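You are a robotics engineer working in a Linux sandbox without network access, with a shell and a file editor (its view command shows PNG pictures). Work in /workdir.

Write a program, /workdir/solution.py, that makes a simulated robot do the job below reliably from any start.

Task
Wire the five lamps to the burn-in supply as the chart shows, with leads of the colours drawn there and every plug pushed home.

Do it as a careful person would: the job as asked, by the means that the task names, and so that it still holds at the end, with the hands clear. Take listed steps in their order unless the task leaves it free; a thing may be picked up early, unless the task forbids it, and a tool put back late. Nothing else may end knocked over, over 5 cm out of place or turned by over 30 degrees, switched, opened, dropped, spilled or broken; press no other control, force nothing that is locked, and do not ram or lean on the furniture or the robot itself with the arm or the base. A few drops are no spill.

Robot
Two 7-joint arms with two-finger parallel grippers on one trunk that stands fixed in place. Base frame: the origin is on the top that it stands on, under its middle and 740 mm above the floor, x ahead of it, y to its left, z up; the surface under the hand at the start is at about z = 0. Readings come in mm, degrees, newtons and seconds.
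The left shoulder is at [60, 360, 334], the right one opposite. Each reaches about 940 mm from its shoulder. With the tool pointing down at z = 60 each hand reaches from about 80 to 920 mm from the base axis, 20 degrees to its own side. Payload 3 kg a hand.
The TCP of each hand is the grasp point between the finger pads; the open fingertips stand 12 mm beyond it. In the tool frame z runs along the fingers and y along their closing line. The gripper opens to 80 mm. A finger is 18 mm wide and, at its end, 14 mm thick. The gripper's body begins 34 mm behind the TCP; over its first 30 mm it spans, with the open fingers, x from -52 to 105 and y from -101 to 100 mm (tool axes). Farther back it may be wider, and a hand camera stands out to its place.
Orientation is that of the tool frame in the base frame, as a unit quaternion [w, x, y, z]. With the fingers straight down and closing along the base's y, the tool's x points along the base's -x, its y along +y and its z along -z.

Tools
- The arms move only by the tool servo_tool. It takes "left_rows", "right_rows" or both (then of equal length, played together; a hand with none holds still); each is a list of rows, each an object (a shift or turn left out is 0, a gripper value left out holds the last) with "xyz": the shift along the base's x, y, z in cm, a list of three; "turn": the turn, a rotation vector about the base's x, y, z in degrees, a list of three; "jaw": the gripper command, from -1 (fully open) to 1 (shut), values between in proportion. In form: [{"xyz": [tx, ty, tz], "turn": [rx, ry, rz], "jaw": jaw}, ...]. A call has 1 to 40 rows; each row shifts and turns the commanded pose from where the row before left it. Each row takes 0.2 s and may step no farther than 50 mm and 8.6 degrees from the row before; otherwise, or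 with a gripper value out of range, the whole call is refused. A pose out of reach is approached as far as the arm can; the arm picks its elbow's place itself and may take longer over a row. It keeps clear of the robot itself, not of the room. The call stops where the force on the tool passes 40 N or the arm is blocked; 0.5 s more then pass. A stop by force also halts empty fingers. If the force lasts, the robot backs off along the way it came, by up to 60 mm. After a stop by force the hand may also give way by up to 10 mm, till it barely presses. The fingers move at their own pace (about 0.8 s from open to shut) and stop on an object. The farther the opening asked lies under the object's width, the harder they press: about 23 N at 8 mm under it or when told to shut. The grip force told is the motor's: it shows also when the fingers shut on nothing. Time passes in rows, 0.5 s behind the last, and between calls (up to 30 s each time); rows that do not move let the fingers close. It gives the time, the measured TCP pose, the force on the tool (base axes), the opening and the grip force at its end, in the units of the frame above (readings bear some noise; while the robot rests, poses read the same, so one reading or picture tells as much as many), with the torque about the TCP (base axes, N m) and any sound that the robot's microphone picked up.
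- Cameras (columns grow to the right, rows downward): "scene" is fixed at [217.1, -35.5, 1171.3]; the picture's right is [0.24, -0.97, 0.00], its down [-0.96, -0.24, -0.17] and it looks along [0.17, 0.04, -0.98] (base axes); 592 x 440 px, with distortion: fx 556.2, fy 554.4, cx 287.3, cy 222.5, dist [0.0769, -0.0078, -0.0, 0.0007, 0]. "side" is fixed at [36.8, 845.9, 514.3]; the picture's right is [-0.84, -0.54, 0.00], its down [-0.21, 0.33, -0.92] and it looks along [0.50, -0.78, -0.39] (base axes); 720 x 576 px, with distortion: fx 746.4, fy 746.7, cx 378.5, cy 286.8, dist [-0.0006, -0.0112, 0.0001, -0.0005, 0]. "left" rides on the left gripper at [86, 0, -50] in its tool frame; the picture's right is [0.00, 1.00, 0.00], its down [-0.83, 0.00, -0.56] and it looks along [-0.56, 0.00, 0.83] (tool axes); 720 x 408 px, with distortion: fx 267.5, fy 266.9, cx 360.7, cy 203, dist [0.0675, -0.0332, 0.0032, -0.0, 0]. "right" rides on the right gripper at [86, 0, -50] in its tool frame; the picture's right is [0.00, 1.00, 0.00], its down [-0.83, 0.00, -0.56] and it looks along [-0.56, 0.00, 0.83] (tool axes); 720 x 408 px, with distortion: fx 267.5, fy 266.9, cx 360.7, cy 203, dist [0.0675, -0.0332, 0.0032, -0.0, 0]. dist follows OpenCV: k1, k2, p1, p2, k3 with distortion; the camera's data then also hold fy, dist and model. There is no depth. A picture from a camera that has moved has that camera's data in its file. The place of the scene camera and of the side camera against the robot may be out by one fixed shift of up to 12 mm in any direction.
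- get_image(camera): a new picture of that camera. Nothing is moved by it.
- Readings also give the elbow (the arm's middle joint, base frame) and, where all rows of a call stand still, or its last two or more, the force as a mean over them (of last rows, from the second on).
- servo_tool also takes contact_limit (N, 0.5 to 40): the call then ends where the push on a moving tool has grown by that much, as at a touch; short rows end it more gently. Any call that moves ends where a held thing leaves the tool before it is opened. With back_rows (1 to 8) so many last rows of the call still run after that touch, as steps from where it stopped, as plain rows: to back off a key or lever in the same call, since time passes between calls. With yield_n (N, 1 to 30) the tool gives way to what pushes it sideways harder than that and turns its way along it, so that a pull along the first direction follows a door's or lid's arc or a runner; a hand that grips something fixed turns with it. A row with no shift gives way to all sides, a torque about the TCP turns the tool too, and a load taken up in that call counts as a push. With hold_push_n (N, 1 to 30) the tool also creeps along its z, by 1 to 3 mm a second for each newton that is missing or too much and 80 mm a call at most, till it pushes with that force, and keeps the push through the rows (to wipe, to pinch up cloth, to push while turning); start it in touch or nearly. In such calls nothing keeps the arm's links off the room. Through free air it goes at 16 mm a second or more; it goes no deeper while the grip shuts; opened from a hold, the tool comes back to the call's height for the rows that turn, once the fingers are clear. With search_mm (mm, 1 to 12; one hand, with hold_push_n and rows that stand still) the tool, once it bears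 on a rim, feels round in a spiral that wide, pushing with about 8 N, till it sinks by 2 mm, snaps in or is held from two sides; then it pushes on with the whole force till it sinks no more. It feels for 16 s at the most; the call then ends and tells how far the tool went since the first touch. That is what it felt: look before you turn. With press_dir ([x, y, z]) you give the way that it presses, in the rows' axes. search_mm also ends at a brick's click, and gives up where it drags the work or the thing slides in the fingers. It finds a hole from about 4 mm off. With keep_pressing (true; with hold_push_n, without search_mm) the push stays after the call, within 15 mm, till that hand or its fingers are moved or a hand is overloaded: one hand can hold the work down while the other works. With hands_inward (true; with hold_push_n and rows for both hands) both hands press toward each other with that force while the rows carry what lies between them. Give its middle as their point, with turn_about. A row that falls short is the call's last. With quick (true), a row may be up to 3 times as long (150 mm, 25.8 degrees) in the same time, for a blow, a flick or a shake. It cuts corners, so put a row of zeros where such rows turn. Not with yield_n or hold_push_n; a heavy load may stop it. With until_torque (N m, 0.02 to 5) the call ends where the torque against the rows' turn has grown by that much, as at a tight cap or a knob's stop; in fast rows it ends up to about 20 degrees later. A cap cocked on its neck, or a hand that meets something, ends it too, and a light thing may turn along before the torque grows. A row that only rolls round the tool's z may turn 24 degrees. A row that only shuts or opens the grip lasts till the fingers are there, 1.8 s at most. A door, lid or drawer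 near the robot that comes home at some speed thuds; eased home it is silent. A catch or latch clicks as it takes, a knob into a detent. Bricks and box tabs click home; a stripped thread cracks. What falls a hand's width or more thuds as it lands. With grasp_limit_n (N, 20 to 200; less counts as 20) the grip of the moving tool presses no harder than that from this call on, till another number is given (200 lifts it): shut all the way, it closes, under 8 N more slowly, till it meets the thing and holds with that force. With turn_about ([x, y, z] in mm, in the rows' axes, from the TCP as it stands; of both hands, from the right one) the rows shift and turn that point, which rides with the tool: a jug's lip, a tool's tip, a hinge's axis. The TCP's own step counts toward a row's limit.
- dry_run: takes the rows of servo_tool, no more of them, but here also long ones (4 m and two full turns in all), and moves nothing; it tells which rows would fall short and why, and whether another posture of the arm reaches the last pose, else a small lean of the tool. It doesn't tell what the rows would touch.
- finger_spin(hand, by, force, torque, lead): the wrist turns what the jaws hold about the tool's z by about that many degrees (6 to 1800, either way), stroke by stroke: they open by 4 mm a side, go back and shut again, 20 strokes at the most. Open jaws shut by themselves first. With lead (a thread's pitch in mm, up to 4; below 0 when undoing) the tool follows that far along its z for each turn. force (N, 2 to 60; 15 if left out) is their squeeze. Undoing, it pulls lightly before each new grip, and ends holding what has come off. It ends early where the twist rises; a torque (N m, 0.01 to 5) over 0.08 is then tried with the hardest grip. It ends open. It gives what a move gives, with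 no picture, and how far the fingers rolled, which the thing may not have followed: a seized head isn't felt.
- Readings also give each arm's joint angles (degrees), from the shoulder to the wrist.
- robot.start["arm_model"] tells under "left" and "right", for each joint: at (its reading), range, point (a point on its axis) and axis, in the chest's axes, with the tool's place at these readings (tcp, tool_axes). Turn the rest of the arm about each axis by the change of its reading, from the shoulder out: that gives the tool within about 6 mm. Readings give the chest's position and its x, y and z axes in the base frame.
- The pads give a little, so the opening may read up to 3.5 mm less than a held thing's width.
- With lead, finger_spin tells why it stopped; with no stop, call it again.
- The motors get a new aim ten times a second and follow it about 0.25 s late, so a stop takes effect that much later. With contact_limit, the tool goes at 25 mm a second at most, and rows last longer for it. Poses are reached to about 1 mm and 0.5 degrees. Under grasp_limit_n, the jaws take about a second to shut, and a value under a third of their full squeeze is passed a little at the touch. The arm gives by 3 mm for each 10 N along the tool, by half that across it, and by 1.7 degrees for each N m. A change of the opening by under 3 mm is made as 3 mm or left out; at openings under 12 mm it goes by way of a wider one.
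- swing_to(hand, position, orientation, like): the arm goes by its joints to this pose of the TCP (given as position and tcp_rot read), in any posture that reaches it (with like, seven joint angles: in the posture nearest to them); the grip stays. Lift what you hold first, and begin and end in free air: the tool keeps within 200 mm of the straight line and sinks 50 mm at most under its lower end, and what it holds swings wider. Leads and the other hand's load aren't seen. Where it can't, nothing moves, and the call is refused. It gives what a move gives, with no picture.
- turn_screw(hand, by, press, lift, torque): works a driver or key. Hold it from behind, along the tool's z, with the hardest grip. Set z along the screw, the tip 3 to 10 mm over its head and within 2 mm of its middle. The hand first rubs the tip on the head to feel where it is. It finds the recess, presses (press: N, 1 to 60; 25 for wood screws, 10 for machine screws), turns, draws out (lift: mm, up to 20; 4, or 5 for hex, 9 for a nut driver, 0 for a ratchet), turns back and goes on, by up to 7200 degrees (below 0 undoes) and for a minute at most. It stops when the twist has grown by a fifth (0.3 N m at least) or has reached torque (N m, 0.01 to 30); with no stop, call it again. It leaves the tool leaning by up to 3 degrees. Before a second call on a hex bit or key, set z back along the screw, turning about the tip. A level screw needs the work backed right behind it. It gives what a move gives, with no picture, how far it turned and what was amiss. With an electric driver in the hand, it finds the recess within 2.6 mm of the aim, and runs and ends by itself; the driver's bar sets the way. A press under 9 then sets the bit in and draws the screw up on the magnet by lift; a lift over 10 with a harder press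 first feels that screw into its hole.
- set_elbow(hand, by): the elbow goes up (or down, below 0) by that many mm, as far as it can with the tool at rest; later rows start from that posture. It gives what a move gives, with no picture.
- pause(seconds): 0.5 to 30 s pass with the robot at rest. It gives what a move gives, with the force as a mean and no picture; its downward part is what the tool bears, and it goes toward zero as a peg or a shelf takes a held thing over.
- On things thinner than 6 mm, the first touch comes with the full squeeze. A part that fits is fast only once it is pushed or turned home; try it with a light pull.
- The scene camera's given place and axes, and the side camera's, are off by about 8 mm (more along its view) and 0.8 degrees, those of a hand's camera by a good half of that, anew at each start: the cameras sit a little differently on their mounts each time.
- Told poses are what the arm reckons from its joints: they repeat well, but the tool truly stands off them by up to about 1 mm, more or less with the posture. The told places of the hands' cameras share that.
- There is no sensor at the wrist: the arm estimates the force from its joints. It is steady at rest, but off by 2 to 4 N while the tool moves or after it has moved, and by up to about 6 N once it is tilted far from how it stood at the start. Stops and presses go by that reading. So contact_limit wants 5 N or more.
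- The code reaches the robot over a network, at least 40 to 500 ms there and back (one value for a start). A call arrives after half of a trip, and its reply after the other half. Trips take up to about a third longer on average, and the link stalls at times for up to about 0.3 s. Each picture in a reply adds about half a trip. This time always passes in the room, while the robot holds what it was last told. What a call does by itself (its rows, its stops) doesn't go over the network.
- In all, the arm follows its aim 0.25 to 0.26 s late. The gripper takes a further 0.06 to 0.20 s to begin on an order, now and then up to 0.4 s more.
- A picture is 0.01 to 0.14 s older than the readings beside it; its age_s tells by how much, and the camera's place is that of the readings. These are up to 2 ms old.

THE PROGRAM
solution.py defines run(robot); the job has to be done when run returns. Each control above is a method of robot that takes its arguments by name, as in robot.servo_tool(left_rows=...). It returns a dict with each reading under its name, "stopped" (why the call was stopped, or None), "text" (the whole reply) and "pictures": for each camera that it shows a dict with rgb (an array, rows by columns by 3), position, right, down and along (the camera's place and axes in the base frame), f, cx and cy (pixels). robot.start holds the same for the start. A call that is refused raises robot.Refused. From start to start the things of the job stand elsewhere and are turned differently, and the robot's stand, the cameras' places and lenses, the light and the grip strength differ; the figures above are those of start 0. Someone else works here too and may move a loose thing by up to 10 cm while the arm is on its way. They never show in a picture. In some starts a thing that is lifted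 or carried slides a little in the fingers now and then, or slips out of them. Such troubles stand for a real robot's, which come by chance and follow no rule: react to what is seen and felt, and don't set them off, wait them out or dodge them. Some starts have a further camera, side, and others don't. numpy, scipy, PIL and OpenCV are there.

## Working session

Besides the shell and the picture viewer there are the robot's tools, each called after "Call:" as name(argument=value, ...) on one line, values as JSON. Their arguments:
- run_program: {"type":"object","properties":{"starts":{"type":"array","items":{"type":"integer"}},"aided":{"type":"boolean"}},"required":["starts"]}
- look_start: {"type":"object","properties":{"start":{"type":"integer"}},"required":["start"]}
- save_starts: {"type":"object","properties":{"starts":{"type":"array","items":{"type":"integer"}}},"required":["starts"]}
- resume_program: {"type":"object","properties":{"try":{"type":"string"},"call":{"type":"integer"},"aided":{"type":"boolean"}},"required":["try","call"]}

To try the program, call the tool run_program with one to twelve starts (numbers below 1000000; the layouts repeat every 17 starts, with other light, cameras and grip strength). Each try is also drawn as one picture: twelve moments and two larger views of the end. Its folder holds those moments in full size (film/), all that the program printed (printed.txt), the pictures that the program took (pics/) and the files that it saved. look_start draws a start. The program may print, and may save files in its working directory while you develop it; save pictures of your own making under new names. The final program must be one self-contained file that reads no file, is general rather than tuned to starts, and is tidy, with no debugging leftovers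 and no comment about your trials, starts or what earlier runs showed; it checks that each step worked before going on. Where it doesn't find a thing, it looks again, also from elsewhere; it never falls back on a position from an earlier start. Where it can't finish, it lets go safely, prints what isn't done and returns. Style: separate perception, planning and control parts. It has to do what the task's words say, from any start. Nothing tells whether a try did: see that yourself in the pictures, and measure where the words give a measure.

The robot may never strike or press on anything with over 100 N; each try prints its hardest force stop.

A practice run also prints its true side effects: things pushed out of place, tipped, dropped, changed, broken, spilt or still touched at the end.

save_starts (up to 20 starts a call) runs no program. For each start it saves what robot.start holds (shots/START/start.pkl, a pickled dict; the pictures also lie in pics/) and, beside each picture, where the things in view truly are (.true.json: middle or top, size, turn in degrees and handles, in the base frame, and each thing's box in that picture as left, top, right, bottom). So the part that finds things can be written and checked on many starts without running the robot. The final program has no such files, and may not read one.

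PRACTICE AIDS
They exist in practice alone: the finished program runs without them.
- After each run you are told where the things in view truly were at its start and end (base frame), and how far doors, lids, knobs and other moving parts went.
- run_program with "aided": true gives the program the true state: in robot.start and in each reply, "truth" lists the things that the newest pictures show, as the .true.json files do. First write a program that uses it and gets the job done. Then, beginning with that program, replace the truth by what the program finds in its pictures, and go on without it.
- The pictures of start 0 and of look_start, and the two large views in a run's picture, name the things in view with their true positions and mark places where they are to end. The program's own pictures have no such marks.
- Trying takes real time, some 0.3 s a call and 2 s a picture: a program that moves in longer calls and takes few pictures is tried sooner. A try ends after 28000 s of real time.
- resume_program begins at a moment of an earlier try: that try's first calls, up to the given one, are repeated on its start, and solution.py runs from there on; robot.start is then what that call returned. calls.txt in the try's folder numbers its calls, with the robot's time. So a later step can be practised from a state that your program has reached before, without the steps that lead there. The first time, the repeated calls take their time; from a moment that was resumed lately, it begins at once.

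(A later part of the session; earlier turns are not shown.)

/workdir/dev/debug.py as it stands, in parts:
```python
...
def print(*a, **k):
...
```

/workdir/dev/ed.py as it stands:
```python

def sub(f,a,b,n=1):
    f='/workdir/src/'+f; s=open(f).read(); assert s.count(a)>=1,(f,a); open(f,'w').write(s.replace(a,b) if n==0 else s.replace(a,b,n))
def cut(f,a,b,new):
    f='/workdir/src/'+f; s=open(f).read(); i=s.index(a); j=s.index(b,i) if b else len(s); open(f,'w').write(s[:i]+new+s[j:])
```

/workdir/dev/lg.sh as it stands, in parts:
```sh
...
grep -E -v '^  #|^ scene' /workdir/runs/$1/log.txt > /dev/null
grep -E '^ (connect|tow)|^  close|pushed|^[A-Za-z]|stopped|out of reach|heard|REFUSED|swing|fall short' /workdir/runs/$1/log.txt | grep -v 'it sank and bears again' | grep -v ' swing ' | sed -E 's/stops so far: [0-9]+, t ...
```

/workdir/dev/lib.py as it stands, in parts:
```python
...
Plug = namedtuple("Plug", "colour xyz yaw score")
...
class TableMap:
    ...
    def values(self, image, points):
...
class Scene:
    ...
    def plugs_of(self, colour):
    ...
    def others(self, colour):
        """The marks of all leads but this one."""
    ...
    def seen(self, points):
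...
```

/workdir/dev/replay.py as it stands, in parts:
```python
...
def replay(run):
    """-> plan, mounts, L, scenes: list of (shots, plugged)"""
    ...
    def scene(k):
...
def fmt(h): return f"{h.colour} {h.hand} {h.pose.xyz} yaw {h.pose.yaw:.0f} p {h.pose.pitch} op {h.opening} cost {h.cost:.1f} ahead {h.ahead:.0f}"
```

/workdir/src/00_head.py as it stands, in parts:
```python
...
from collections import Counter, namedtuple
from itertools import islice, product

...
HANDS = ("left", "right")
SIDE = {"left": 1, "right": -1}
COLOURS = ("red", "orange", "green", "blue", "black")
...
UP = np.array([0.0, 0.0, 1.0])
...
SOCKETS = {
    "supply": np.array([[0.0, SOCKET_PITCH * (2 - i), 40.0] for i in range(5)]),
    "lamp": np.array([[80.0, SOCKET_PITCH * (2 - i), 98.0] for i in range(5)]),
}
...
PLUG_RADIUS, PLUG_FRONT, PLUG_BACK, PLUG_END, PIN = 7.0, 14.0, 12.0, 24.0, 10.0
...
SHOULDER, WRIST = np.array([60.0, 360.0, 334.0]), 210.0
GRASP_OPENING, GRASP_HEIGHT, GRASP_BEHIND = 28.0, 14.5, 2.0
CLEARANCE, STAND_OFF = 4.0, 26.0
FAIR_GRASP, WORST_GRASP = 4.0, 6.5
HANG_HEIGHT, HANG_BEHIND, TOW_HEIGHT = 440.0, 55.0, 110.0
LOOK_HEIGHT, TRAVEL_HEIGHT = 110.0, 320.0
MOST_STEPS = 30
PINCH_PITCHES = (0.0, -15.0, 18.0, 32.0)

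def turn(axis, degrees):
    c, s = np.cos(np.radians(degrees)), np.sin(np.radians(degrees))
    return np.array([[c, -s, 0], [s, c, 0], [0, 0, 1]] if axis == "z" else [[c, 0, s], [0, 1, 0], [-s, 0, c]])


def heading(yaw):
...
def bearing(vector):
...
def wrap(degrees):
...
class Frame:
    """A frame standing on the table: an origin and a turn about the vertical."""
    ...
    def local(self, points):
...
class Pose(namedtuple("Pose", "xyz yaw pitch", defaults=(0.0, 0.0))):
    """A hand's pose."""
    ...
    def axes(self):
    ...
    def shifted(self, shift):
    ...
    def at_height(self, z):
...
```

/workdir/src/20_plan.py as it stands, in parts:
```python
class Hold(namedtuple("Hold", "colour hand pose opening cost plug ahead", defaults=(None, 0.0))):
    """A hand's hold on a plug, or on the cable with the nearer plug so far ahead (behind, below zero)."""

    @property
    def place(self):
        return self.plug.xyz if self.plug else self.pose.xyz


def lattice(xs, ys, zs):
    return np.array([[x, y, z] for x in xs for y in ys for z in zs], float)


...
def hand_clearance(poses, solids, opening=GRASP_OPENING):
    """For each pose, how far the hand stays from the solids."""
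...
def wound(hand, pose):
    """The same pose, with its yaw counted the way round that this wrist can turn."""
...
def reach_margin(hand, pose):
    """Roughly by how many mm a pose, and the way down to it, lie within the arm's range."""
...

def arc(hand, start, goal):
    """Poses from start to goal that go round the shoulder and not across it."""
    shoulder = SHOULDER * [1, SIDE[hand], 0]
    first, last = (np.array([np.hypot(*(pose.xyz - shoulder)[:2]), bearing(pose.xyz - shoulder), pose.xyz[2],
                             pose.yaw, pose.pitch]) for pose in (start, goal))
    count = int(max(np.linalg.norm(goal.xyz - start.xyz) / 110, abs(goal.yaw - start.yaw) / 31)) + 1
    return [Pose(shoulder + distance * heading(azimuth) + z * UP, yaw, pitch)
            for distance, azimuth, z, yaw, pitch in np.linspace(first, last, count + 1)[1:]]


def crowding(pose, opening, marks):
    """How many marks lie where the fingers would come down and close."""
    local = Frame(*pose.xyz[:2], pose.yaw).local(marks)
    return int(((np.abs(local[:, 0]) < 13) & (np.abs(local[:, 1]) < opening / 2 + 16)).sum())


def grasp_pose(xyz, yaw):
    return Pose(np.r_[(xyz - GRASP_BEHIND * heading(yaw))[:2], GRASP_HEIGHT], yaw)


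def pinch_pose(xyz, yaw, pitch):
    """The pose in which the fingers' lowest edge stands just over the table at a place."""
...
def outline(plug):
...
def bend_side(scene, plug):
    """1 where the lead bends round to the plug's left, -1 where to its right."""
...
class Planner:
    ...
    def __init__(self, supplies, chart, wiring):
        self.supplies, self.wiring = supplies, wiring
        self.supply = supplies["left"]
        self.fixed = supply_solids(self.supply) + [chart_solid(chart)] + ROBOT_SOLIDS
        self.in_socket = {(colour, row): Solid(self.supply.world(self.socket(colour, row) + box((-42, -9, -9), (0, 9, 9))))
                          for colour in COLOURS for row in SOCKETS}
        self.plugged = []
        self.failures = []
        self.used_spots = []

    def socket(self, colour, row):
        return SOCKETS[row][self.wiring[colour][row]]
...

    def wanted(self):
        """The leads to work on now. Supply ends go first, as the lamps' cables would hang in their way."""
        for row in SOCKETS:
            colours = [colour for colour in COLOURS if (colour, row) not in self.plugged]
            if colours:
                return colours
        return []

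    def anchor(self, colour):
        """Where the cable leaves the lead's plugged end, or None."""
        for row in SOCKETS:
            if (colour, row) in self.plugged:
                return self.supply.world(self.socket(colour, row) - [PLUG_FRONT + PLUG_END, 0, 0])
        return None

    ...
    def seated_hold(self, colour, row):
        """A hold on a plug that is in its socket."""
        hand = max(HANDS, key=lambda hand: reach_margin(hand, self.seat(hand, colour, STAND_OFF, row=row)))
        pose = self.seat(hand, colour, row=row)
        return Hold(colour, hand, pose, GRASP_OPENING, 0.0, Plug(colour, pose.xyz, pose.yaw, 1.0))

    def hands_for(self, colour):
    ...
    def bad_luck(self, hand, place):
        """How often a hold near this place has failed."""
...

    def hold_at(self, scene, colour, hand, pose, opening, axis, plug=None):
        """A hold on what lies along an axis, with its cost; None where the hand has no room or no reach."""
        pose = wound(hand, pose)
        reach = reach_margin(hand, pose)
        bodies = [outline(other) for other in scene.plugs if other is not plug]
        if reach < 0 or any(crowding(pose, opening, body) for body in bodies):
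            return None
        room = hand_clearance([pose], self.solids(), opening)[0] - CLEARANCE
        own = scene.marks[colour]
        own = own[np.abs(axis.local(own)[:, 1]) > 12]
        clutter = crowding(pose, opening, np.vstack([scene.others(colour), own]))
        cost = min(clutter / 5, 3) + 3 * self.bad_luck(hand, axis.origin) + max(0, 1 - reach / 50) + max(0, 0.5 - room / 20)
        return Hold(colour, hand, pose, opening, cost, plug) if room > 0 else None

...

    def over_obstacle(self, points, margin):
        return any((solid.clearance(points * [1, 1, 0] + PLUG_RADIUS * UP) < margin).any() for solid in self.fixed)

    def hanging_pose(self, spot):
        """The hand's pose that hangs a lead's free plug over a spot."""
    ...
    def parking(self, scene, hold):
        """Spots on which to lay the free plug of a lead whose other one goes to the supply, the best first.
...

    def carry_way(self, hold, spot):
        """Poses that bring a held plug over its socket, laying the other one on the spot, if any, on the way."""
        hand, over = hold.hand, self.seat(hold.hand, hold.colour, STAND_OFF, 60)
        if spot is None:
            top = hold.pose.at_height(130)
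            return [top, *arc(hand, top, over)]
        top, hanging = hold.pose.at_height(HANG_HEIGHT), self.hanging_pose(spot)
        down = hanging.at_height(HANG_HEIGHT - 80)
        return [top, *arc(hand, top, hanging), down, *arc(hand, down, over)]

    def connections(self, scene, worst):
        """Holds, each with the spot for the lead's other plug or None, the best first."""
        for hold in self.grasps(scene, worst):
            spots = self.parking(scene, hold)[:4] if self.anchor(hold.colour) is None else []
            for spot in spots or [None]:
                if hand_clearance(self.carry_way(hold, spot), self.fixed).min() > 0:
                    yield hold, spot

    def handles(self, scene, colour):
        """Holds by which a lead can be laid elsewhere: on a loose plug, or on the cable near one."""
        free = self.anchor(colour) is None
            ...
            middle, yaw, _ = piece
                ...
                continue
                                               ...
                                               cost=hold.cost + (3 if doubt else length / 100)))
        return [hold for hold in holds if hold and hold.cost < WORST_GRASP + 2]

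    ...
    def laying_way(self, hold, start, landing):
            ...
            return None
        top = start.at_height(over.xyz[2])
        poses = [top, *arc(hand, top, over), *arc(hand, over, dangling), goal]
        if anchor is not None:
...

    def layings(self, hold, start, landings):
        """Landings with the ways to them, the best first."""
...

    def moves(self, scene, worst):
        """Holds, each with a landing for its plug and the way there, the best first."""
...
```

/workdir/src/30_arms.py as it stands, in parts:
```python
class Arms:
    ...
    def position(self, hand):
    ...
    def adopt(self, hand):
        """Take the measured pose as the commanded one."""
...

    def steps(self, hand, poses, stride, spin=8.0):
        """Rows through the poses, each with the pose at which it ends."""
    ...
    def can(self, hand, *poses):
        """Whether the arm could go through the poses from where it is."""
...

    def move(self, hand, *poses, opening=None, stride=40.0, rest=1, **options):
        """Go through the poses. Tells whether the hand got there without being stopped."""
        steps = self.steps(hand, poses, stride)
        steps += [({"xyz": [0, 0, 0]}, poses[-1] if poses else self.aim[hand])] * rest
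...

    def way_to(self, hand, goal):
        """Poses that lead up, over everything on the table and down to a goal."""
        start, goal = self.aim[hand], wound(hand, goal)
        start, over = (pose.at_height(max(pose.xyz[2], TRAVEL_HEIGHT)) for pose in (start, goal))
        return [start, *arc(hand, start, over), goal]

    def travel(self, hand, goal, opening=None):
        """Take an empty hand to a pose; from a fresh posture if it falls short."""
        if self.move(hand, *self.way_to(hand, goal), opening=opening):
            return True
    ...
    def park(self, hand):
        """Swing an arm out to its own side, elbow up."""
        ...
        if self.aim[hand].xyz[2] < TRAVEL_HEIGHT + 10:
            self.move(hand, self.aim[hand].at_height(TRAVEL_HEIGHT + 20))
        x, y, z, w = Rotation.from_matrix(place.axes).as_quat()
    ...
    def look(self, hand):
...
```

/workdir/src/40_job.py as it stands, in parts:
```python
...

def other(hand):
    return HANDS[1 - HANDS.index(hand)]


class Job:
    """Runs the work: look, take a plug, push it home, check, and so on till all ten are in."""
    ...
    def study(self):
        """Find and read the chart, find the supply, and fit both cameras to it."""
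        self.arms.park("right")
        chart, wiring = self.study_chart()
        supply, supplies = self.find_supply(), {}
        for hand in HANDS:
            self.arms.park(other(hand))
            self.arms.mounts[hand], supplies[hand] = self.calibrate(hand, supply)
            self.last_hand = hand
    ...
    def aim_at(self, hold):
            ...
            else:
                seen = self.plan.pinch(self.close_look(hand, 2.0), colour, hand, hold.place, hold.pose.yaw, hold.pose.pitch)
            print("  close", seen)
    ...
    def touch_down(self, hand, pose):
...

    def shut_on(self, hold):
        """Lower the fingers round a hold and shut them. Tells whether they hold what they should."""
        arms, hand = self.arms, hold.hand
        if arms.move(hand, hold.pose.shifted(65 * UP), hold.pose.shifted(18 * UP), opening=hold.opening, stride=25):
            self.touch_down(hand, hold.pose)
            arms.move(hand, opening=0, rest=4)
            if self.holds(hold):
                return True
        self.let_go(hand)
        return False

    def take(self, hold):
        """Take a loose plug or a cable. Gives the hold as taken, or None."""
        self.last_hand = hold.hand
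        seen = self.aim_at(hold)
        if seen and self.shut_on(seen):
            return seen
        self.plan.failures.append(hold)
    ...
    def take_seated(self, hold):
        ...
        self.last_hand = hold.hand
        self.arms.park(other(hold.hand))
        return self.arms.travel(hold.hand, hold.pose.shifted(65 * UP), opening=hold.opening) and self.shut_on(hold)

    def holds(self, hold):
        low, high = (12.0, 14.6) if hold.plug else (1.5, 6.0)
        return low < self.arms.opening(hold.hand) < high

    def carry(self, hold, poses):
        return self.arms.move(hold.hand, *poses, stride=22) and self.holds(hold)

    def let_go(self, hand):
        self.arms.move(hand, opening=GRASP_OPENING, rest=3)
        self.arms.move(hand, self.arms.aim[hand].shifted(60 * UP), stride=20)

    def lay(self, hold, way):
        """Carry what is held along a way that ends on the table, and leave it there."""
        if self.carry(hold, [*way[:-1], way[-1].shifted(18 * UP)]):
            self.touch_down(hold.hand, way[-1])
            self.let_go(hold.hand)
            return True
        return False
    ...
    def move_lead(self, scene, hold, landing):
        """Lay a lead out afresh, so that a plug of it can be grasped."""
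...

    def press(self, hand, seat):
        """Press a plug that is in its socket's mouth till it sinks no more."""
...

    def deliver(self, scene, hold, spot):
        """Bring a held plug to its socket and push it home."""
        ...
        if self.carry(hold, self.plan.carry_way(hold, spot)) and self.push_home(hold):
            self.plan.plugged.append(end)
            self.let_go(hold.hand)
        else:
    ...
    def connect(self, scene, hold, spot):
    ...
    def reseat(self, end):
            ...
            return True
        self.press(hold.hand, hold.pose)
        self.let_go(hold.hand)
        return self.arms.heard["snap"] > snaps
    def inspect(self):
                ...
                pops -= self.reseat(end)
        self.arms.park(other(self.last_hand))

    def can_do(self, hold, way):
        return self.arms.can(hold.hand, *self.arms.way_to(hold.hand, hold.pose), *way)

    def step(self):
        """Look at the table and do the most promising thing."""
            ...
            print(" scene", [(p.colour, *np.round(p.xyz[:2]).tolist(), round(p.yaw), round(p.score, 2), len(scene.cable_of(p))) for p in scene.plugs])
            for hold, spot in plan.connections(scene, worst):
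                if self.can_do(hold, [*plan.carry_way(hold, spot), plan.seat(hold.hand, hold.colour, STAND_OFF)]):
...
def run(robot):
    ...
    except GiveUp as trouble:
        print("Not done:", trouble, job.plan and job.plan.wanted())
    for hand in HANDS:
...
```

```bash
cd /workdir; cp -r src dev/src_rev3; python3 - <<'E'
exec(open('dev/ed.py').read())
f='20_plan.py'
cut(f,'class Hold(','def lattice','''class Hold(namedtuple("Hold", "colour hand pose opening cost place yaw plug ahead", defaults=(0.0,))):
    """A hand's hold on what lies at a place, along a yaw: a plug, or a cable with the nearer plug so far ahead."""


''')
cut(f,'def arc(','def crowding','''def arc(hand, start, goal):
    """Poses from start to goal that go round the shoulder and not across it."""
    shoulder = SHOULDER * [1, SIDE[hand], 0]
    first, last = (np.array([np.hypot(*(pose.xyz - shoulder)[:2]), bearing(pose.xyz - shoulder), pose.xyz[2],
                             pose.yaw, pose.pitch]) for pose in (start, goal))
    count = int(max(np.linalg.norm(goal.xyz - start.xyz) / 110, abs(goal.yaw - start.yaw) / 31)) + 1
    return [Pose(shoulder + distance * heading(azimuth) + z * UP, yaw, pitch)
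            for distance, azimuth, z, yaw, pitch in np.linspace(first, last, count + 1)[1:]]


def ascent(hand, pose, height):
    """Poses that rise from a pose to a height, bearing away from the other arm's shoulder near the top."""
    away = (pose.xyz - SHOULDER * [1, -SIDE[hand], 1]) * [1, 1, 0]
    lack = SHOULDER_BERTH - np.linalg.norm(away)
    if lack <= 0 or height <= OVER_LAMPS:
        return [pose.at_height(height)]
    clear = pose.shifted(lack * away / np.linalg.norm(away))
    return [pose.at_height(max(OVER_LAMPS, pose.xyz[2])), clear.at_height(max(OVER_LAMPS + 60, pose.xyz[2])), clear.at_height(height)]


''')
cut(f,'    def wanted(','    def anchor(','''    def undone(self):
        return [colour for colour in COLOURS if any((colour, row) not in self.plugged for row in SOCKETS)]

    def wanted(self):
        """The leads to choose from now: one that is half in is finished before another is begun."""
        return [colour for colour in self.undone() if self.anchor(colour) is not None] or self.undone()

    def delay(self, scene, colour):
        """The cost of doing this lead before the others, whose sockets or plugs its loop would then hang over."""
        def hangs_over(lead, victim):
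            ends = sorted(self.wiring[lead].values())
            return lead != victim and ends[0] <= self.wiring[victim]["supply"] <= ends[1]

        x, y, _ = self.supply.local(scene.marks[colour]).T
        in_the_way = np.sum((x > -170) & (x < 0) & (np.abs(y) < 215)) > 60
        return 1.5 * sum(hangs_over(colour, lead) - hangs_over(lead, colour) for lead in self.undone()) - 6 * in_the_way

''')
sub(f,'''        return Hold(colour, hand, pose, GRASP_OPENING, 0.0, Plug(colour, pose.xyz, pose.yaw, 1.0))''',
'''        return Hold(colour, hand, pose, GRASP_OPENING, 0.0, pose.xyz, pose.yaw, Plug(colour, pose.xyz, pose.yaw, 1.0))''')
cut(f,'    def hold_at(','    def over_obstacle(','''    def hold_at(self, scene, colour, hand, square, place, plug=None):
        """The best hold on what lies at a place, or None. Where the square pose has no room, wide-open fingers
        come down askew or off to a side, and turn it or draw it along as they shut."""
        solids, best = self.solids(), None
        if reach_margin(hand, square) < -30 or hand_clearance([square], solids)[0] < -35:
            return None
        bodies = np.vstack([np.zeros((0, 3))] + [outline(other) for other in scene.plugs if other is not plug])
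        own = scene.marks[colour]
        marks = np.vstack([scene.others(colour), own[np.abs(Frame(*place[:2], square.yaw).local(own)[:, 1]) > 12]])
        for cost, aside, skew in VARIANTS:
            if best and best.cost < cost:
                break
            pose = wound(hand, square._replace(yaw=square.yaw + skew).shifted(aside * heading(square.yaw + skew + 90)))
            opening = min(GRASP_OPENING + 2 * abs(aside) + abs(skew) / 3, 79)
            reach = reach_margin(hand, pose)
            if reach < 0 or crowding(pose, opening, bodies):
                continue
            room = hand_clearance([pose], solids, opening)[0] - CLEARANCE
            if room > 0:
                clutter = crowding(pose, opening, marks)
                cost += (min(clutter / 5, 3) if plug else clutter / 3) + max(0, 1 - reach / 50) + max(0, 0.5 - room / 20)
                if not best or cost < best.cost:
                    best = Hold(colour, hand, pose, opening, cost, place, square.yaw, plug)
        return best and best._replace(cost=best.cost + 3 * self.bad_luck(hand, place))

    def grasp(self, scene, plug, hand):
        """The best hold on a plug, or None."""
        hold = self.hold_at(scene, plug.colour, hand, grasp_pose(plug.xyz, plug.yaw), plug.xyz, plug)
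        return hold and hold._replace(cost=hold.cost + 4 * (1 - plug.score))

    def pinch(self, scene, colour, hand, near, yaw, pitch):
        """The best hold on a lead's cable where it passes nearest to a place, or None."""
        piece = scene.piece(colour, near)
        if not piece:
            return None
        middle, along, blur = piece
        hold = self.hold_at(scene, colour, hand, pinch_pose(middle, yaw + wrap(2 * (along - yaw)) / 2, pitch), middle)
        return hold and hold._replace(cost=hold.cost + 1 + abs(pitch) / 25 + 4 * max(0, blur - 0.15))

    def grasps(self, scene, colour):
        """Holds on a lead's loose plugs that the same hand can then push home, the best first."""
        free, holds = self.anchor(colour) is None, []
        for plug in scene.plugs_of(colour)[:2 if free else 1]:
            against_bend = free and bend_side(scene, plug) * self.socket(colour, "supply")[1] < 0
            options = [self.grasp(scene, plug, hand) for hand in self.hands_for(colour)]
            holds += [hold._replace(cost=hold.cost + 0.5 * against_bend) for hold in options if hold]
        return sorted(holds, key=lambda hold: hold.cost)

''')
cut(f,'    def carry_way(','    def handles(','''    def carry_way(self, hold, spot):
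        """Poses that bring a held plug over its socket, laying the other one on the spot, if any, on the way."""
        hand, over = hold.hand, self.seat(hold.hand, hold.colour, STAND_OFF, 60)
        if spot is None:
            top = hold.pose.at_height(130)
            return [top, *arc(hand, top, over)]
        rise, hanging = ascent(hand, hold.pose, HANG_HEIGHT), self.hanging_pose(spot)
        down = hanging.at_height(HANG_HEIGHT - 80)
        return [*rise, *arc(hand, rise[-1], hanging), down, *arc(hand, down, over)]

    def connections(self, scene, colour, worst):
        """Tasks that take a plug of this lead to its socket, the best first."""
        for hold in self.grasps(scene, colour):
            spots = self.parking(scene, hold)[:4] if self.anchor(colour) is None else []
            for spot in spots or [None]:
                way = self.carry_way(hold, spot)
                if hold.cost < worst and hand_clearance(way, self.fixed).min() > 0:
                    yield Task(hold.cost, hold, [*way, self.seat(hold.hand, colour, STAND_OFF)], spot, None)

''')
sub(f,'''        return [hold for hold in holds if hold and hold.cost < WORST_GRASP + 2]''','''        return sorted(filter(None, holds), key=lambda hold: hold.cost)''')
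sub(f,'''        top = start.at_height(over.xyz[2])
        poses = [top, *arc(hand, top, over), *arc(hand, over, dangling), goal]''','''        rise = ascent(hand, start, over.xyz[2])
        poses = [*rise, *arc(hand, rise[-1], over), *arc(hand, over, dangling), goal]''')
cut(f,'    def moves(',None,'''    def moves(self, scene, colour, worst):
        """Tasks that lay this lead out afresh, the best first."""
        holds = [hold for hold in self.handles(scene, colour) if hold.cost < worst + 1]
        landings = self.landings(scene, colour) if holds else []
        for first in range(0, min(len(holds), 48), 12):
            options = [(25 * hold.cost - worth, Task(hold.cost + MOVING_COST, hold, way, None, landing))
                       for hold in holds[first:first + 12]
                       for worth, landing, way in islice(self.layings(hold, hold.pose, landings), 2)]
            yield from (task for _, task in sorted(options, key=lambda option: option[0]))

    def tasks(self, scene, worst):
        """What can be done now, the most promising first."""
        def ranked(colour):
            delay = self.delay(scene, colour)
            for task in chain(self.connections(scene, colour, worst), self.moves(scene, colour, worst)):
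                yield task._replace(cost=task.cost + delay)

        return merge(*map(ranked, self.wanted()), key=lambda task: task.cost)


''')
sub(f,'def lattice','''Task = namedtuple("Task", "cost hold way spot landing")
VARIANTS = sorted((abs(aside) / 20 + abs(skew) / 15, aside, skew)
                  for aside in (0, 8, -8, 16, -16, 25, -25) for skew in (0, 12, -12, 24, -24))


def lattice''')
f='00_head.py'
sub(f,'from itertools import islice, product','from heapq import merge\nfrom itertools import chain, islice, product')
sub(f,'FAIR_GRASP, WORST_GRASP = 4.0, 6.5','FAIR_GRASP, WORST_GRASP, MOVING_COST = 4.0, 6.5, 2.0')
sub(f,'LOOK_HEIGHT, TRAVEL_HEIGHT = 110.0, 320.0','LOOK_HEIGHT, OVER_LAMPS, TRAVEL_HEIGHT, SHOULDER_BERTH = 110.0, 180.0, 320.0, 330.0')

f='30_arms.py'
sub(f,'''        start, over = (pose.at_height(max(pose.xyz[2], TRAVEL_HEIGHT)) for pose in (start, goal))
        return [start, *arc(hand, start, over), goal]''','''        up, down = (ascent(hand, pose, max(pose.xyz[2], TRAVEL_HEIGHT)) for pose in (start, goal))
        return [*up, *arc(hand, up[-1], down[-1]), *down[-2::-1], goal]''')
sub(f,'''        if self.move(hand, *self.way_to(hand, goal), opening=opening):''','''        self.park(other(hand))
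        if self.move(hand, *self.way_to(hand, goal), opening=opening):''')
sub(f,'''self.move(hand, self.aim[hand].at_height(TRAVEL_HEIGHT + 20))''','''self.move(hand, *ascent(hand, self.aim[hand], TRAVEL_HEIGHT + 20))''')
sub(f,'stride=40.0, rest=1, **options):','stride=40.0, spin=8.0, rest=1, **options):')
sub(f,'steps = self.steps(hand, poses, stride)','steps = self.steps(hand, poses, stride, spin)')
sub(f,'def steps(self, hand, poses, stride, spin=8.0):','def steps(self, hand, poses, stride, spin):')
sub(f,'''    def way_to(''','''    def press(self, hand, direction, force, *poses, **options):
        """Push with a force along a direction, while going through the poses."""
        self.move(hand, *poses, hold_push_n=force, press_dir=direction.tolist(), **options)
        self.adopt(hand)

    def way_to(''')
sub('00_head.py','def turn(axis','''def other(hand):
    return HANDS[1 - HANDS.index(hand)]


def turn(axis''')
f='40_job.py'
cut(f,'def other(','class Job','')
sub(f,'''        self.arms.park("right")\n''','')
sub(f,'''            self.arms.park(other(hand))\n''','')
sub(f,'''        self.arms.park(other(hold.hand))\n''','')
sub(f,'''        self.arms.park(other(self.last_hand))\n''','')
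sub(f,'hold.place, hold.pose.yaw, hold.pose.pitch)','hold.place, hold.yaw, hold.pose.pitch)')
cut(f,'    def shut_on(','    def take(','''    def shut_on(self, hold):
        """Lower the fingers round a hold and shut them. Tells whether they hold what they should."""
        arms, hand = self.arms, hold.hand
        if arms.move(hand, hold.pose.shifted(65 * UP), hold.pose.shifted(18 * UP), opening=hold.opening, stride=25):
            self.touch_down(hand, hold.pose)
            arms.move(hand, opening=0, rest=4)
            for _ in range(2):
                if hold.plug and arms.opening(hand) > 13.7:
                    print("   shut again", arms.opening(hand))
                    arms.move(hand, opening=GRASP_OPENING, rest=2)
                    arms.move(hand, opening=0, rest=4)
            if self.holds(hold):
                return True
        self.let_go(hand)
        return False

''')
sub(f,'(1.5, 6.0)','(1.5, 4.4)')
cut(f,'    def carry(','    def lay(','''    def carry(self, hold, poses):
        """Lift gently, in case the lead is caught, and go on through the poses. Tells whether the hold is kept."""
        arms, hand = self.arms, hold.hand
        top = next(index for index, pose in enumerate(poses) if pose.xyz[2] > max(pose.xyz[2] for pose in poses) - 1)
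        lifted = arms.move(hand, *poses[:top + 1], contact_limit=SNAG_FORCE) and self.holds(hold)
        return lifted and arms.move(hand, *poses[top + 1:], stride=22) and self.holds(hold)

    def let_go(self, hand, back=0.0):
        self.arms.move(hand, opening=GRASP_OPENING, rest=3)
        clear = self.arms.aim[hand].shifted(-back * heading(self.arms.aim[hand].yaw))
        self.arms.move(hand, clear, clear.shifted(60 * UP), stride=20)

''')
sub('00_head.py','MOST_STEPS = 30','SNAG_FORCE, MOST_STEPS = 12.0, 30')
cut(f,'    def press(','    def deliver(','''    def rock(self, hand, seat, snaps):
        """Press a plug that jams in its socket's mouth, and tilt it up and down about that till it snaps in."""
        arms, axis = self.arms, heading(seat.yaw)
        mouth = seat.xyz + (PLUG_FRONT + GRASP_BEHIND) * axis - (GRASP_HEIGHT - PLUG_RADIUS) * UP
        for pitch in (0, -7, -14, -21, 0, 7):
            if arms.heard["snap"] == snaps:
                start = arms.aim[hand]
                tilted = start._replace(pitch=pitch)
                arms.press(hand, axis, 22, tilted._replace(xyz=mouth + tilted.axes @ start.axes.T @ (start.xyz - mouth)),
                           spin=1.5, rest=4)
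                print("   pushed again", pitch)

    def push_home(self, hold):
        """Feel the held plug into its socket. Tells whether it snapped in."""
        arms, hand = self.arms, hold.hand
        seat = self.plan.seat(hand, hold.colour)
        axis, snaps = heading(seat.yaw), arms.heard["snap"]
        if not arms.move(hand, seat.shifted(-STAND_OFF * axis), stride=15):
            return False
        arms.look(hand)
        for up in (0, 5, -4):
            if not (arms.move(hand, seat.shifted(up * UP - (PIN + 4) * axis), stride=10) and self.holds(hold)):
                break
            arms.press(hand, axis, 20, rest=3, search_mm=5)
            if (arms.position(hand) - seat.xyz) @ axis > -7.5:
                self.rock(hand, seat, snaps)
            miss = Frame(*seat.xyz[:2], seat.yaw).local(arms.position(hand)) - seat.xyz[2] * UP
            print("   pushed", hold.colour, hand, np.round(miss, 1), arms.heard["snap"] - snaps)
            if arms.heard["snap"] > snaps:
                return True
            arms.move(hand, arms.aim[hand].shifted(-(PIN + 4 + miss[0]) * axis), stride=10)
        arms.move(hand, seat.shifted(-STAND_OFF * axis), stride=10)
        return False

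''')
sub(f,'''            self.plan.plugged.append(end)
            self.let_go(hold.hand)''','''            self.plan.plugged.append(end)
            self.let_go(hold.hand, back=6)''')
sub(f,'''        self.press(hold.hand, hold.pose)
        self.let_go(hold.hand)''','''        self.arms.press(hold.hand, heading(hold.yaw), 22, rest=6)
        self.let_go(hold.hand, back=6)''')
sub(f,'''        arms, hand = self.arms, hold.hand
        if self.holds(hold):
            layings''','''        arms, hand = self.arms, hold.hand
        self.plan.failures.append(hold)
        if self.holds(hold):
            layings''')
cut(f,'    def can_do(','    def step(','')
cut(f,'            for hold, spot in plan.connections','        stuck =','''            for _, hold, way, spot, landing in islice(plan.tasks(scene, worst), 60):
                if self.arms.can(hold.hand, *self.arms.way_to(hold.hand, hold.pose), *way):
                    return self.move_lead(scene, hold, landing) if landing else self.connect(scene, hold, spot)
''')
sub(f,'job.plan.wanted())','job.plan.undone())')
E
dev/build.sh dev/debug.py
cat > dev/t13.py <<'E'
from replay import *; import time,sys
for run in sys.argv[1:]:
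    run,_,ks=run.partition(':'); plan,m,L,scene,n=replay(run)
    for k in map(int,(ks or '0').split(',')):
        sc=scene(k); t=time.time(); print(run,k,{c:plan.delay(sc,c) for c in plan.wanted()}); seen=set()
        for t_ in islice(plan.tasks(sc,4),200):
            if t_.hold.colour in seen: continue
            seen.add(t_.hold.colour); print('  ',round(t_.cost,1),fmt(t_.hold),'skew',round(wrap(t_.hold.pose.yaw-t_.hold.yaw)),'->',t_.spot if t_.landing is None else ('MOVE',t_.landing.xyz,round(t_.landing.yaw)))
        print('  ',round(time.time()-t,1))
E
cd dev; python3 t13.py 011_start1 011_start9 011_start4 011_start2
sed -i 's/s\/, plug=Plug\\(\[^)\]\*\\)\[^)\]\*\\)\/\/;/s\/, place=array\\([^)]*\\)\/\/; &/' lg.sh; cat lg.sh | tail -1
```

```text
011_start1 0 {'red': -6.0, 'orange': 0.0, 'green': 1.5, 'blue': 0.0, 'black': -1.5}
   -1.4 red right [280.8 141.6  13. ] yaw 21 p 0.0 op 28.0 cost 2.6 ahead 163 skew 0 -> ('MOVE', array([200., 150.,   7.]), 90)
   -0.6 black left [428.2 437.2  14.5] yaw -5 p 0.0 op 28.0 cost 0.9 ahead 0 skew 0 -> [198.7 191.4   7. ]
   0.4 blue left [385.  269.2  14.5] yaw -18 p 0.0 op 28.0 cost 0.4 ahead 0 skew 0 -> [401.5 348.1   7. ]
   0.6 orange right [ 428.5 -393.8   14.5] yaw -10 p 0.0 op 28.0 cost 0.6 ahead 0 skew 0 -> [ 401.5 -516.6    7. ]
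   3.0 green right [ 554.8 -301.2   14.5] yaw -30 p 0.0 op 32.0 cost 1.5 ahead 0 skew -12 -> [ 372.1 -390.4    7. ]
   17.9
011_start9 0 {'red': 0.0, 'orange': 0.0, 'green': 1.5, 'blue': 0.0, 'black': -1.5}
   0.0 black left [361.9 312.4  14.5] yaw 8 p 0.0 op 28.0 cost 1.5 ahead 0 skew 0 -> [204.3 115.2   7. ]
   0.3 blue left [369.3 187.6  14.5] yaw 2 p 0.0 op 28.0 cost 0.3 ahead 0 skew 0 -> [409.1 235.4   7. ]
   1.9 green right [ 523.5 -467.4   14.5] yaw 23 p 0.0 op 28.0 cost 0.4 ahead 0 skew 0 -> [204.6 180.2   7. ]
   2.5 orange right [ 447.  -534.5   14.5] yaw 8 p 0.0 op 28.0 cost 0.5 ahead 0 skew 0 -> ('MOVE', array([450., 200.,   7.]), 30)
   4.0 red left [346.6 138.8  13. ] yaw -26 p 0.0 op 28.0 cost 2.0 ahead 79 skew 0 -> ('MOVE', array([450., 200.,   7.]), 30)
   20.0
011_start4 0 {'red': -6.0, 'orange': 0.0, 'green': 1.5, 'blue': 0.0, 'black': -1.5}
   -3.0 red left [325.5 107.1  14.5] yaw -10 p 0.0 op 36.0 cost 3.0 ahead 0 skew -24 -> [ 218.8 -182.3    7. ]
   -0.9 black left [507.8 452.   14.5] yaw -32 p 0.0 op 28.0 cost 0.6 ahead 0 skew 0 -> [227.2 205.    7. ]
   0.5 blue left [527.4 273.3  14.5] yaw 7 p 0.0 op 28.0 cost 0.5 ahead 0 skew 0 -> [403.3 349.4   7. ]
   0.9 orange right [ 422.3 -442.1   14.5] yaw -17 p 0.0 op 28.0 cost 0.9 ahead 0 skew 0 -> [ 427.6 -509.     7. ]
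   18.2
011_start2 0 {'red': 0.0, 'orange': 0.0, 'green': 1.5, 'blue': 0.0, 'black': -1.5}
   -0.8 black left [466.5 376.8  14.5] yaw 14 p 0.0 op 28.0 cost 0.7 ahead 0 skew 0 -> [225.4 157.7   7. ]
   0.5 orange right [ 564.1 -430.    14.5] yaw -32 p 0.0 op 28.0 cost 0.5 ahead 0 skew 0 -> [ 396.9 -562.5    7. ]
   1.0 blue left [453.1 245.2  14.5] yaw -12 p 0.0 op 28.0 cost 1.0 ahead 0 skew 0 -> [458.7 286.5   7. ]
   3.8 red left [488.3 159.8  14.5] yaw -60 p 0.0 op 68.0 cost 3.8 ahead 0 skew -24 -> [ 202.3 -163.2    7. ]
   22.7
grep -E '^ (connect|tow)|^  close|pushed|^[A-Za-z]|stopped|out of reach|heard|REFUSED|swing|fall short' /workdir/runs/$1/log.txt | grep -v 'it sank and bears again' | grep -v ' swing ' | sed -E 's/stops so far: [0-9]+, the hardest at [0-9]+ N//; s/, pitch=0.0//g; s/, opening=28.0//; s/, ahead=0.0//' | sed -E 's/Hold\(colour=//; s/pose=Pose\(xyz=array//; s/Pose\(xyz=array//; s/, place=array\([^)]*\)//; s/, plug=Plug\([^)]*\)[^)]*\)//; s/, plug=None//; s/([0-9]\.[0-9])[0-9]+/\1/g; s/hand=//; s/ +/ /g; s/F=\[[^]]*\] //' | cut -c1-${2:-210}
```

```bash
cd /workdir; python3 - <<'E'
exec(open('dev/ed.py').read())
sub('20_plan.py','''        return 1.5 * sum(hangs_over(colour, lead) - hangs_over(lead, colour) for lead in self.undone()) - 6 * in_the_way''',
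'''        covering = sum(hangs_over(colour, lead) - hangs_over(lead, colour) for lead in self.undone())
        return 1.5 * covering - 6 * in_the_way - 4 * (colour == self.on_top)''')
sub('20_plan.py','''        self.used_spots = []
''','''        self.used_spots = []
        self.on_top = None
''')
sub('40_job.py','''        if self.carry(hold, [*way[:-1]''','''        self.plan.on_top = hold.colour
        if self.carry(hold, [*way[:-1]''')
E
dev/build.sh dev/debug.py
```

```text
(no output)
```

Call:
run_program(starts=[1,9,4,15], aided=true)

```text
start 1: the program ran to its end; ended at 935 s after 361 calls; force stops 3, the hardest at 40 N; side effects: none; picture: runs/013_start1/film.png
truly, at the start (base frame, mm): red lead middle [338.0, 140.0, 3.0]; red plug middle [441.0, 202.0, 7.0], turned -70.0 degrees; red plug middle [457.0, 160.0, 7.0], turned -70.0 degrees; blue lead middle [284.0, 329.0, 3.0]; blue plug middle [402.0, 310.0, 7.0], turned -110.0 degrees; blue plug middle [387.0, 268.0, 7.0], turned -110.0 degrees; green lead middle [449.0, -272.0, 3.0]; green plug middle [572.0, -262.0, 7.0], turned -109.0 degrees; green plug middle [558.0, -304.0, 7.0], turned -109.0 degrees; black lead middle [310.0, 426.0, 3.0]; black plug middle [430.0, 439.0, 7.0], turned -94.0 degrees; black plug middle [426.0, 395.0, 7.0], turned -94.0 degrees; orange lead middle [311.0, -394.0, 3.0]; orange plug middle [431.0, -395.0, 7.0], turned -101.0 degrees; orange plug middle [423.0, -439.0, 7.0], turned -101.0 degrees; wiring chart middle [670.0, 254.0, 133.0], turned -79.0 degrees
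truly, at the end (base frame, mm): red lead middle [330.0, 7.0, 31.0]; red plug middle [445.0, 15.0, 97.0], turned -91.0 degrees; red plug middle [366.0, 80.0, 40.0], turned -90.0 degrees; blue lead middle [317.0, 83.0, 37.0]; blue plug middle [446.0, 80.0, 98.0], turned 89.0 degrees; blue plug middle [364.0, 16.0, 39.0], turned -93.0 degrees; green lead middle [317.0, -134.0, 55.0]; green plug middle [446.0, -180.0, 98.0], turned 89.0 degrees; green plug middle [366.0, -50.0, 40.0], turned -90.0 degrees; black lead middle [327.0, -33.0, 32.0]; black plug middle [366.0, -115.0, 40.0], turned -90.0 degrees; black plug middle [445.0, -50.0, 98.0], turned 90.0 degrees; orange lead middle [335.0, -190.0, 42.0]; orange plug middle [366.0, -180.0, 40.0], turned -90.0 degrees; orange plug middle [446.0, -115.0, 98.0], turned 89.0 degrees
inspect 0 [1.0, 1.0, 0.98, 0.49, 1.0, 1.0, 0.72, 1.0, 1.0, 1.0]
done in 14
real time 488 cpu 41

start 9: the program ran to its end; ended at 1053 s after 371 calls; force stops 0; side effects: none; picture: runs/013_start9/film.png
truly, at the start (base frame, mm): red lead middle [311.0, 131.0, 3.0]; red plug middle [429.0, 106.0, 7.0], turned -112.0 degrees; red plug middle [412.0, 66.0, 7.0], turned -112.0 degrees; blue lead middle [253.0, 204.0, 3.0]; blue plug middle [369.0, 231.0, 7.0], turned -87.0 degrees; blue plug middle [372.0, 188.0, 7.0], turned -90.0 degrees; green lead middle [429.0, -466.0, 3.0]; green plug middle [525.0, -466.0, 7.0], turned -68.0 degrees; green plug middle [542.0, -506.0, 7.0], turned -68.0 degrees; black lead middle [252.0, 275.0, 3.0]; black plug middle [366.0, 313.0, 7.0], turned -82.0 degrees; black plug middle [372.0, 270.0, 7.0], turned -82.0 degrees; orange lead middle [329.0, -526.0, 3.0]; orange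 plug middle [444.0, -489.0, 7.0], turned -83.0 degrees; orange plug middle [449.0, -533.0, 7.0], turned -83.0 degrees; wiring chart middle [636.0, 228.0, 133.0], turned -81.0 degrees
truly, at the end (base frame, mm): red lead middle [281.0, -19.0, 45.0]; red plug middle [396.0, -85.0, 98.0], turned 90.0 degrees; red plug middle [316.0, -20.0, 40.0], turned -90.0 degrees; blue lead middle [290.0, -18.0, 30.0]; blue plug middle [394.0, -20.0, 96.0], turned 97.0 degrees; blue plug middle [316.0, -85.0, 40.0], turned -90.0 degrees; green lead middle [302.0, -159.0, 63.0]; green plug middle [315.0, -150.0, 40.0], turned -90.0 degrees; green plug middle [396.0, -280.0, 98.0], turned -90.0 degrees; black lead middle [283.0, -137.0, 28.0]; black plug middle [316.0, -215.0, 40.0], turned -90.0 degrees; black plug middle [396.0, -150.0, 98.0], turned 91.0 degrees; orange lead middle [259.0, -211.0, 35.0]; orange plug middle [395.0, -215.0, 97.0], turned -90.0 degrees; orange plug middle [316.0, -280.0, 40.0], turned -90.0 degrees
FAILED red supply
inspect 0 [0.37, 0.6, 1.0, 1.0, 1.0, 1.0, 1.0, 1.0, 1.0, 1.0]
done in 12
real time 625 cpu 42

start 4: the program ran to its end; ended at 1054 s after 337 calls; force stops 0; side effects: none; picture: runs/013_start4/film.png
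truly, at the start (base frame, mm): red lead middle [217.0, 60.0, 3.0]; red plug middle [327.0, 107.0, 7.0], turned -77.0 degrees; red plug middle [337.0, 64.0, 7.0], turned -77.0 degrees; blue lead middle [410.0, 280.0, 3.0]; blue plug middle [524.0, 318.0, 7.0], turned -82.0 degrees; blue plug middle [530.0, 274.0, 7.0], turned -82.0 degrees; green lead middle [373.0, -334.0, 4.0]; green plug middle [472.0, -268.0, 7.0], turned -60.0 degrees; green plug middle [489.0, -303.0, 7.0], turned -68.0 degrees; black lead middle [398.0, 497.0, 3.0]; black plug middle [510.0, 452.0, 7.0], turned -123.0 degrees; black plug middle [486.0, 415.0, 7.0], turned -123.0 degrees; orange lead middle [318.0, -392.0, 4.0]; orange plug middle [440.0, -396.0, 7.0], turned -99.0 degrees; orange plug middle [427.0, -443.0, 7.0], turned -105.0 degrees; wiring chart middle [701.0, 306.0, 133.0], turned -86.0 degrees
truly, at the end (base frame, mm): red lead middle [335.0, 93.0, 36.0]; red plug middle [445.0, 15.0, 97.0], turned 89.0 degrees; red plug middle [365.0, 80.0, 40.0], turned -91.0 degrees; blue lead middle [322.0, 80.0, 40.0]; blue plug middle [446.0, 80.0, 98.0], turned 89.0 degrees; blue plug middle [365.0, 15.0, 39.0], turned -90.0 degrees; green lead middle [310.0, -143.0, 43.0]; green plug middle [446.0, -180.0, 98.0], turned 90.0 degrees; green plug middle [365.0, -50.0, 41.0], turned 90.0 degrees; black lead middle [324.0, -35.0, 30.0]; black plug middle [366.0, -115.0, 40.0], turned -90.0 degrees; black plug middle [445.0, -50.0, 97.0], turned 90.0 degrees; orange lead middle [352.0, -202.0, 38.0]; orange plug middle [446.0, -115.0, 98.0], turned 90.0 degrees; orange plug middle [366.0, -180.0, 39.0], turned -90.0 degrees
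inspect 0 [1.0, 1.0, 1.0, 0.47, 1.0, 1.0, 1.0, 1.0, 1.0, 1.0]
done in 13
real time 552 cpu 47

start 15: the program ran to its end; ended at 1139 s after 375 calls; force stops 0; side effects: none; picture: runs/013_start15/film.png
truly, at the start (base frame, mm): red lead middle [282.0, 126.0, 4.0]; red plug middle [406.0, 101.0, 7.0], turned -113.0 degrees; red plug middle [374.0, 59.0, 7.0], turned -107.0 degrees; blue lead middle [262.0, 157.0, 3.0]; blue plug middle [378.0, 189.0, 7.0], turned -85.0 degrees; blue plug middle [381.0, 144.0, 7.0], turned -87.0 degrees; green lead middle [386.0, -461.0, 4.0]; green plug middle [493.0, -421.0, 7.0], turned -73.0 degrees; green plug middle [506.0, -463.0, 7.0], turned -73.0 degrees; black lead middle [288.0, 360.0, 3.0]; black plug middle [408.0, 356.0, 7.0], turned -102.0 degrees; black plug middle [398.0, 313.0, 7.0], turned -103.0 degrees; orange lead middle [305.0, -431.0, 3.0]; orange plug middle [425.0, -434.0, 7.0], turned -102.0 degrees; orange plug middle [416.0, -477.0, 7.0], turned -102.0 degrees; wiring chart middle [553.0, 274.0, 133.0], turned -93.0 degrees
truly, at the end (base frame, mm): red lead middle [272.0, -19.0, 39.0]; red plug middle [316.0, -20.0, 40.0], turned 92.0 degrees; red plug middle [396.0, -85.0, 98.0], turned -68.0 degrees; blue lead middle [278.0, -3.0, 30.0]; blue plug middle [316.0, -85.0, 40.0], turned -90.0 degrees; blue plug middle [395.0, -20.0, 97.0], turned 90.0 degrees; green lead middle [291.0, -169.0, 44.0]; green plug middle [395.0, -280.0, 97.0], turned -90.0 degrees; green plug middle [316.0, -150.0, 40.0], turned -90.0 degrees; black lead middle [274.0, -135.0, 31.0]; black plug middle [316.0, -215.0, 40.0], turned -90.0 degrees; black plug middle [396.0, -150.0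, 97.0], turned 90.0 degrees; orange lead middle [258.0, -211.0, 38.0]; orange plug middle [396.0, -215.0, 98.0], turned -90.0 degrees; orange plug middle [316.0, -280.0, 40.0], turned -90.0 degrees
inspect 0 [0.42, 0.32, 1.0, 1.0, 1.0, 1.0, 1.0, 1.0, 1.0, 1.0]
done in 14
real time 609 cpu 65
```

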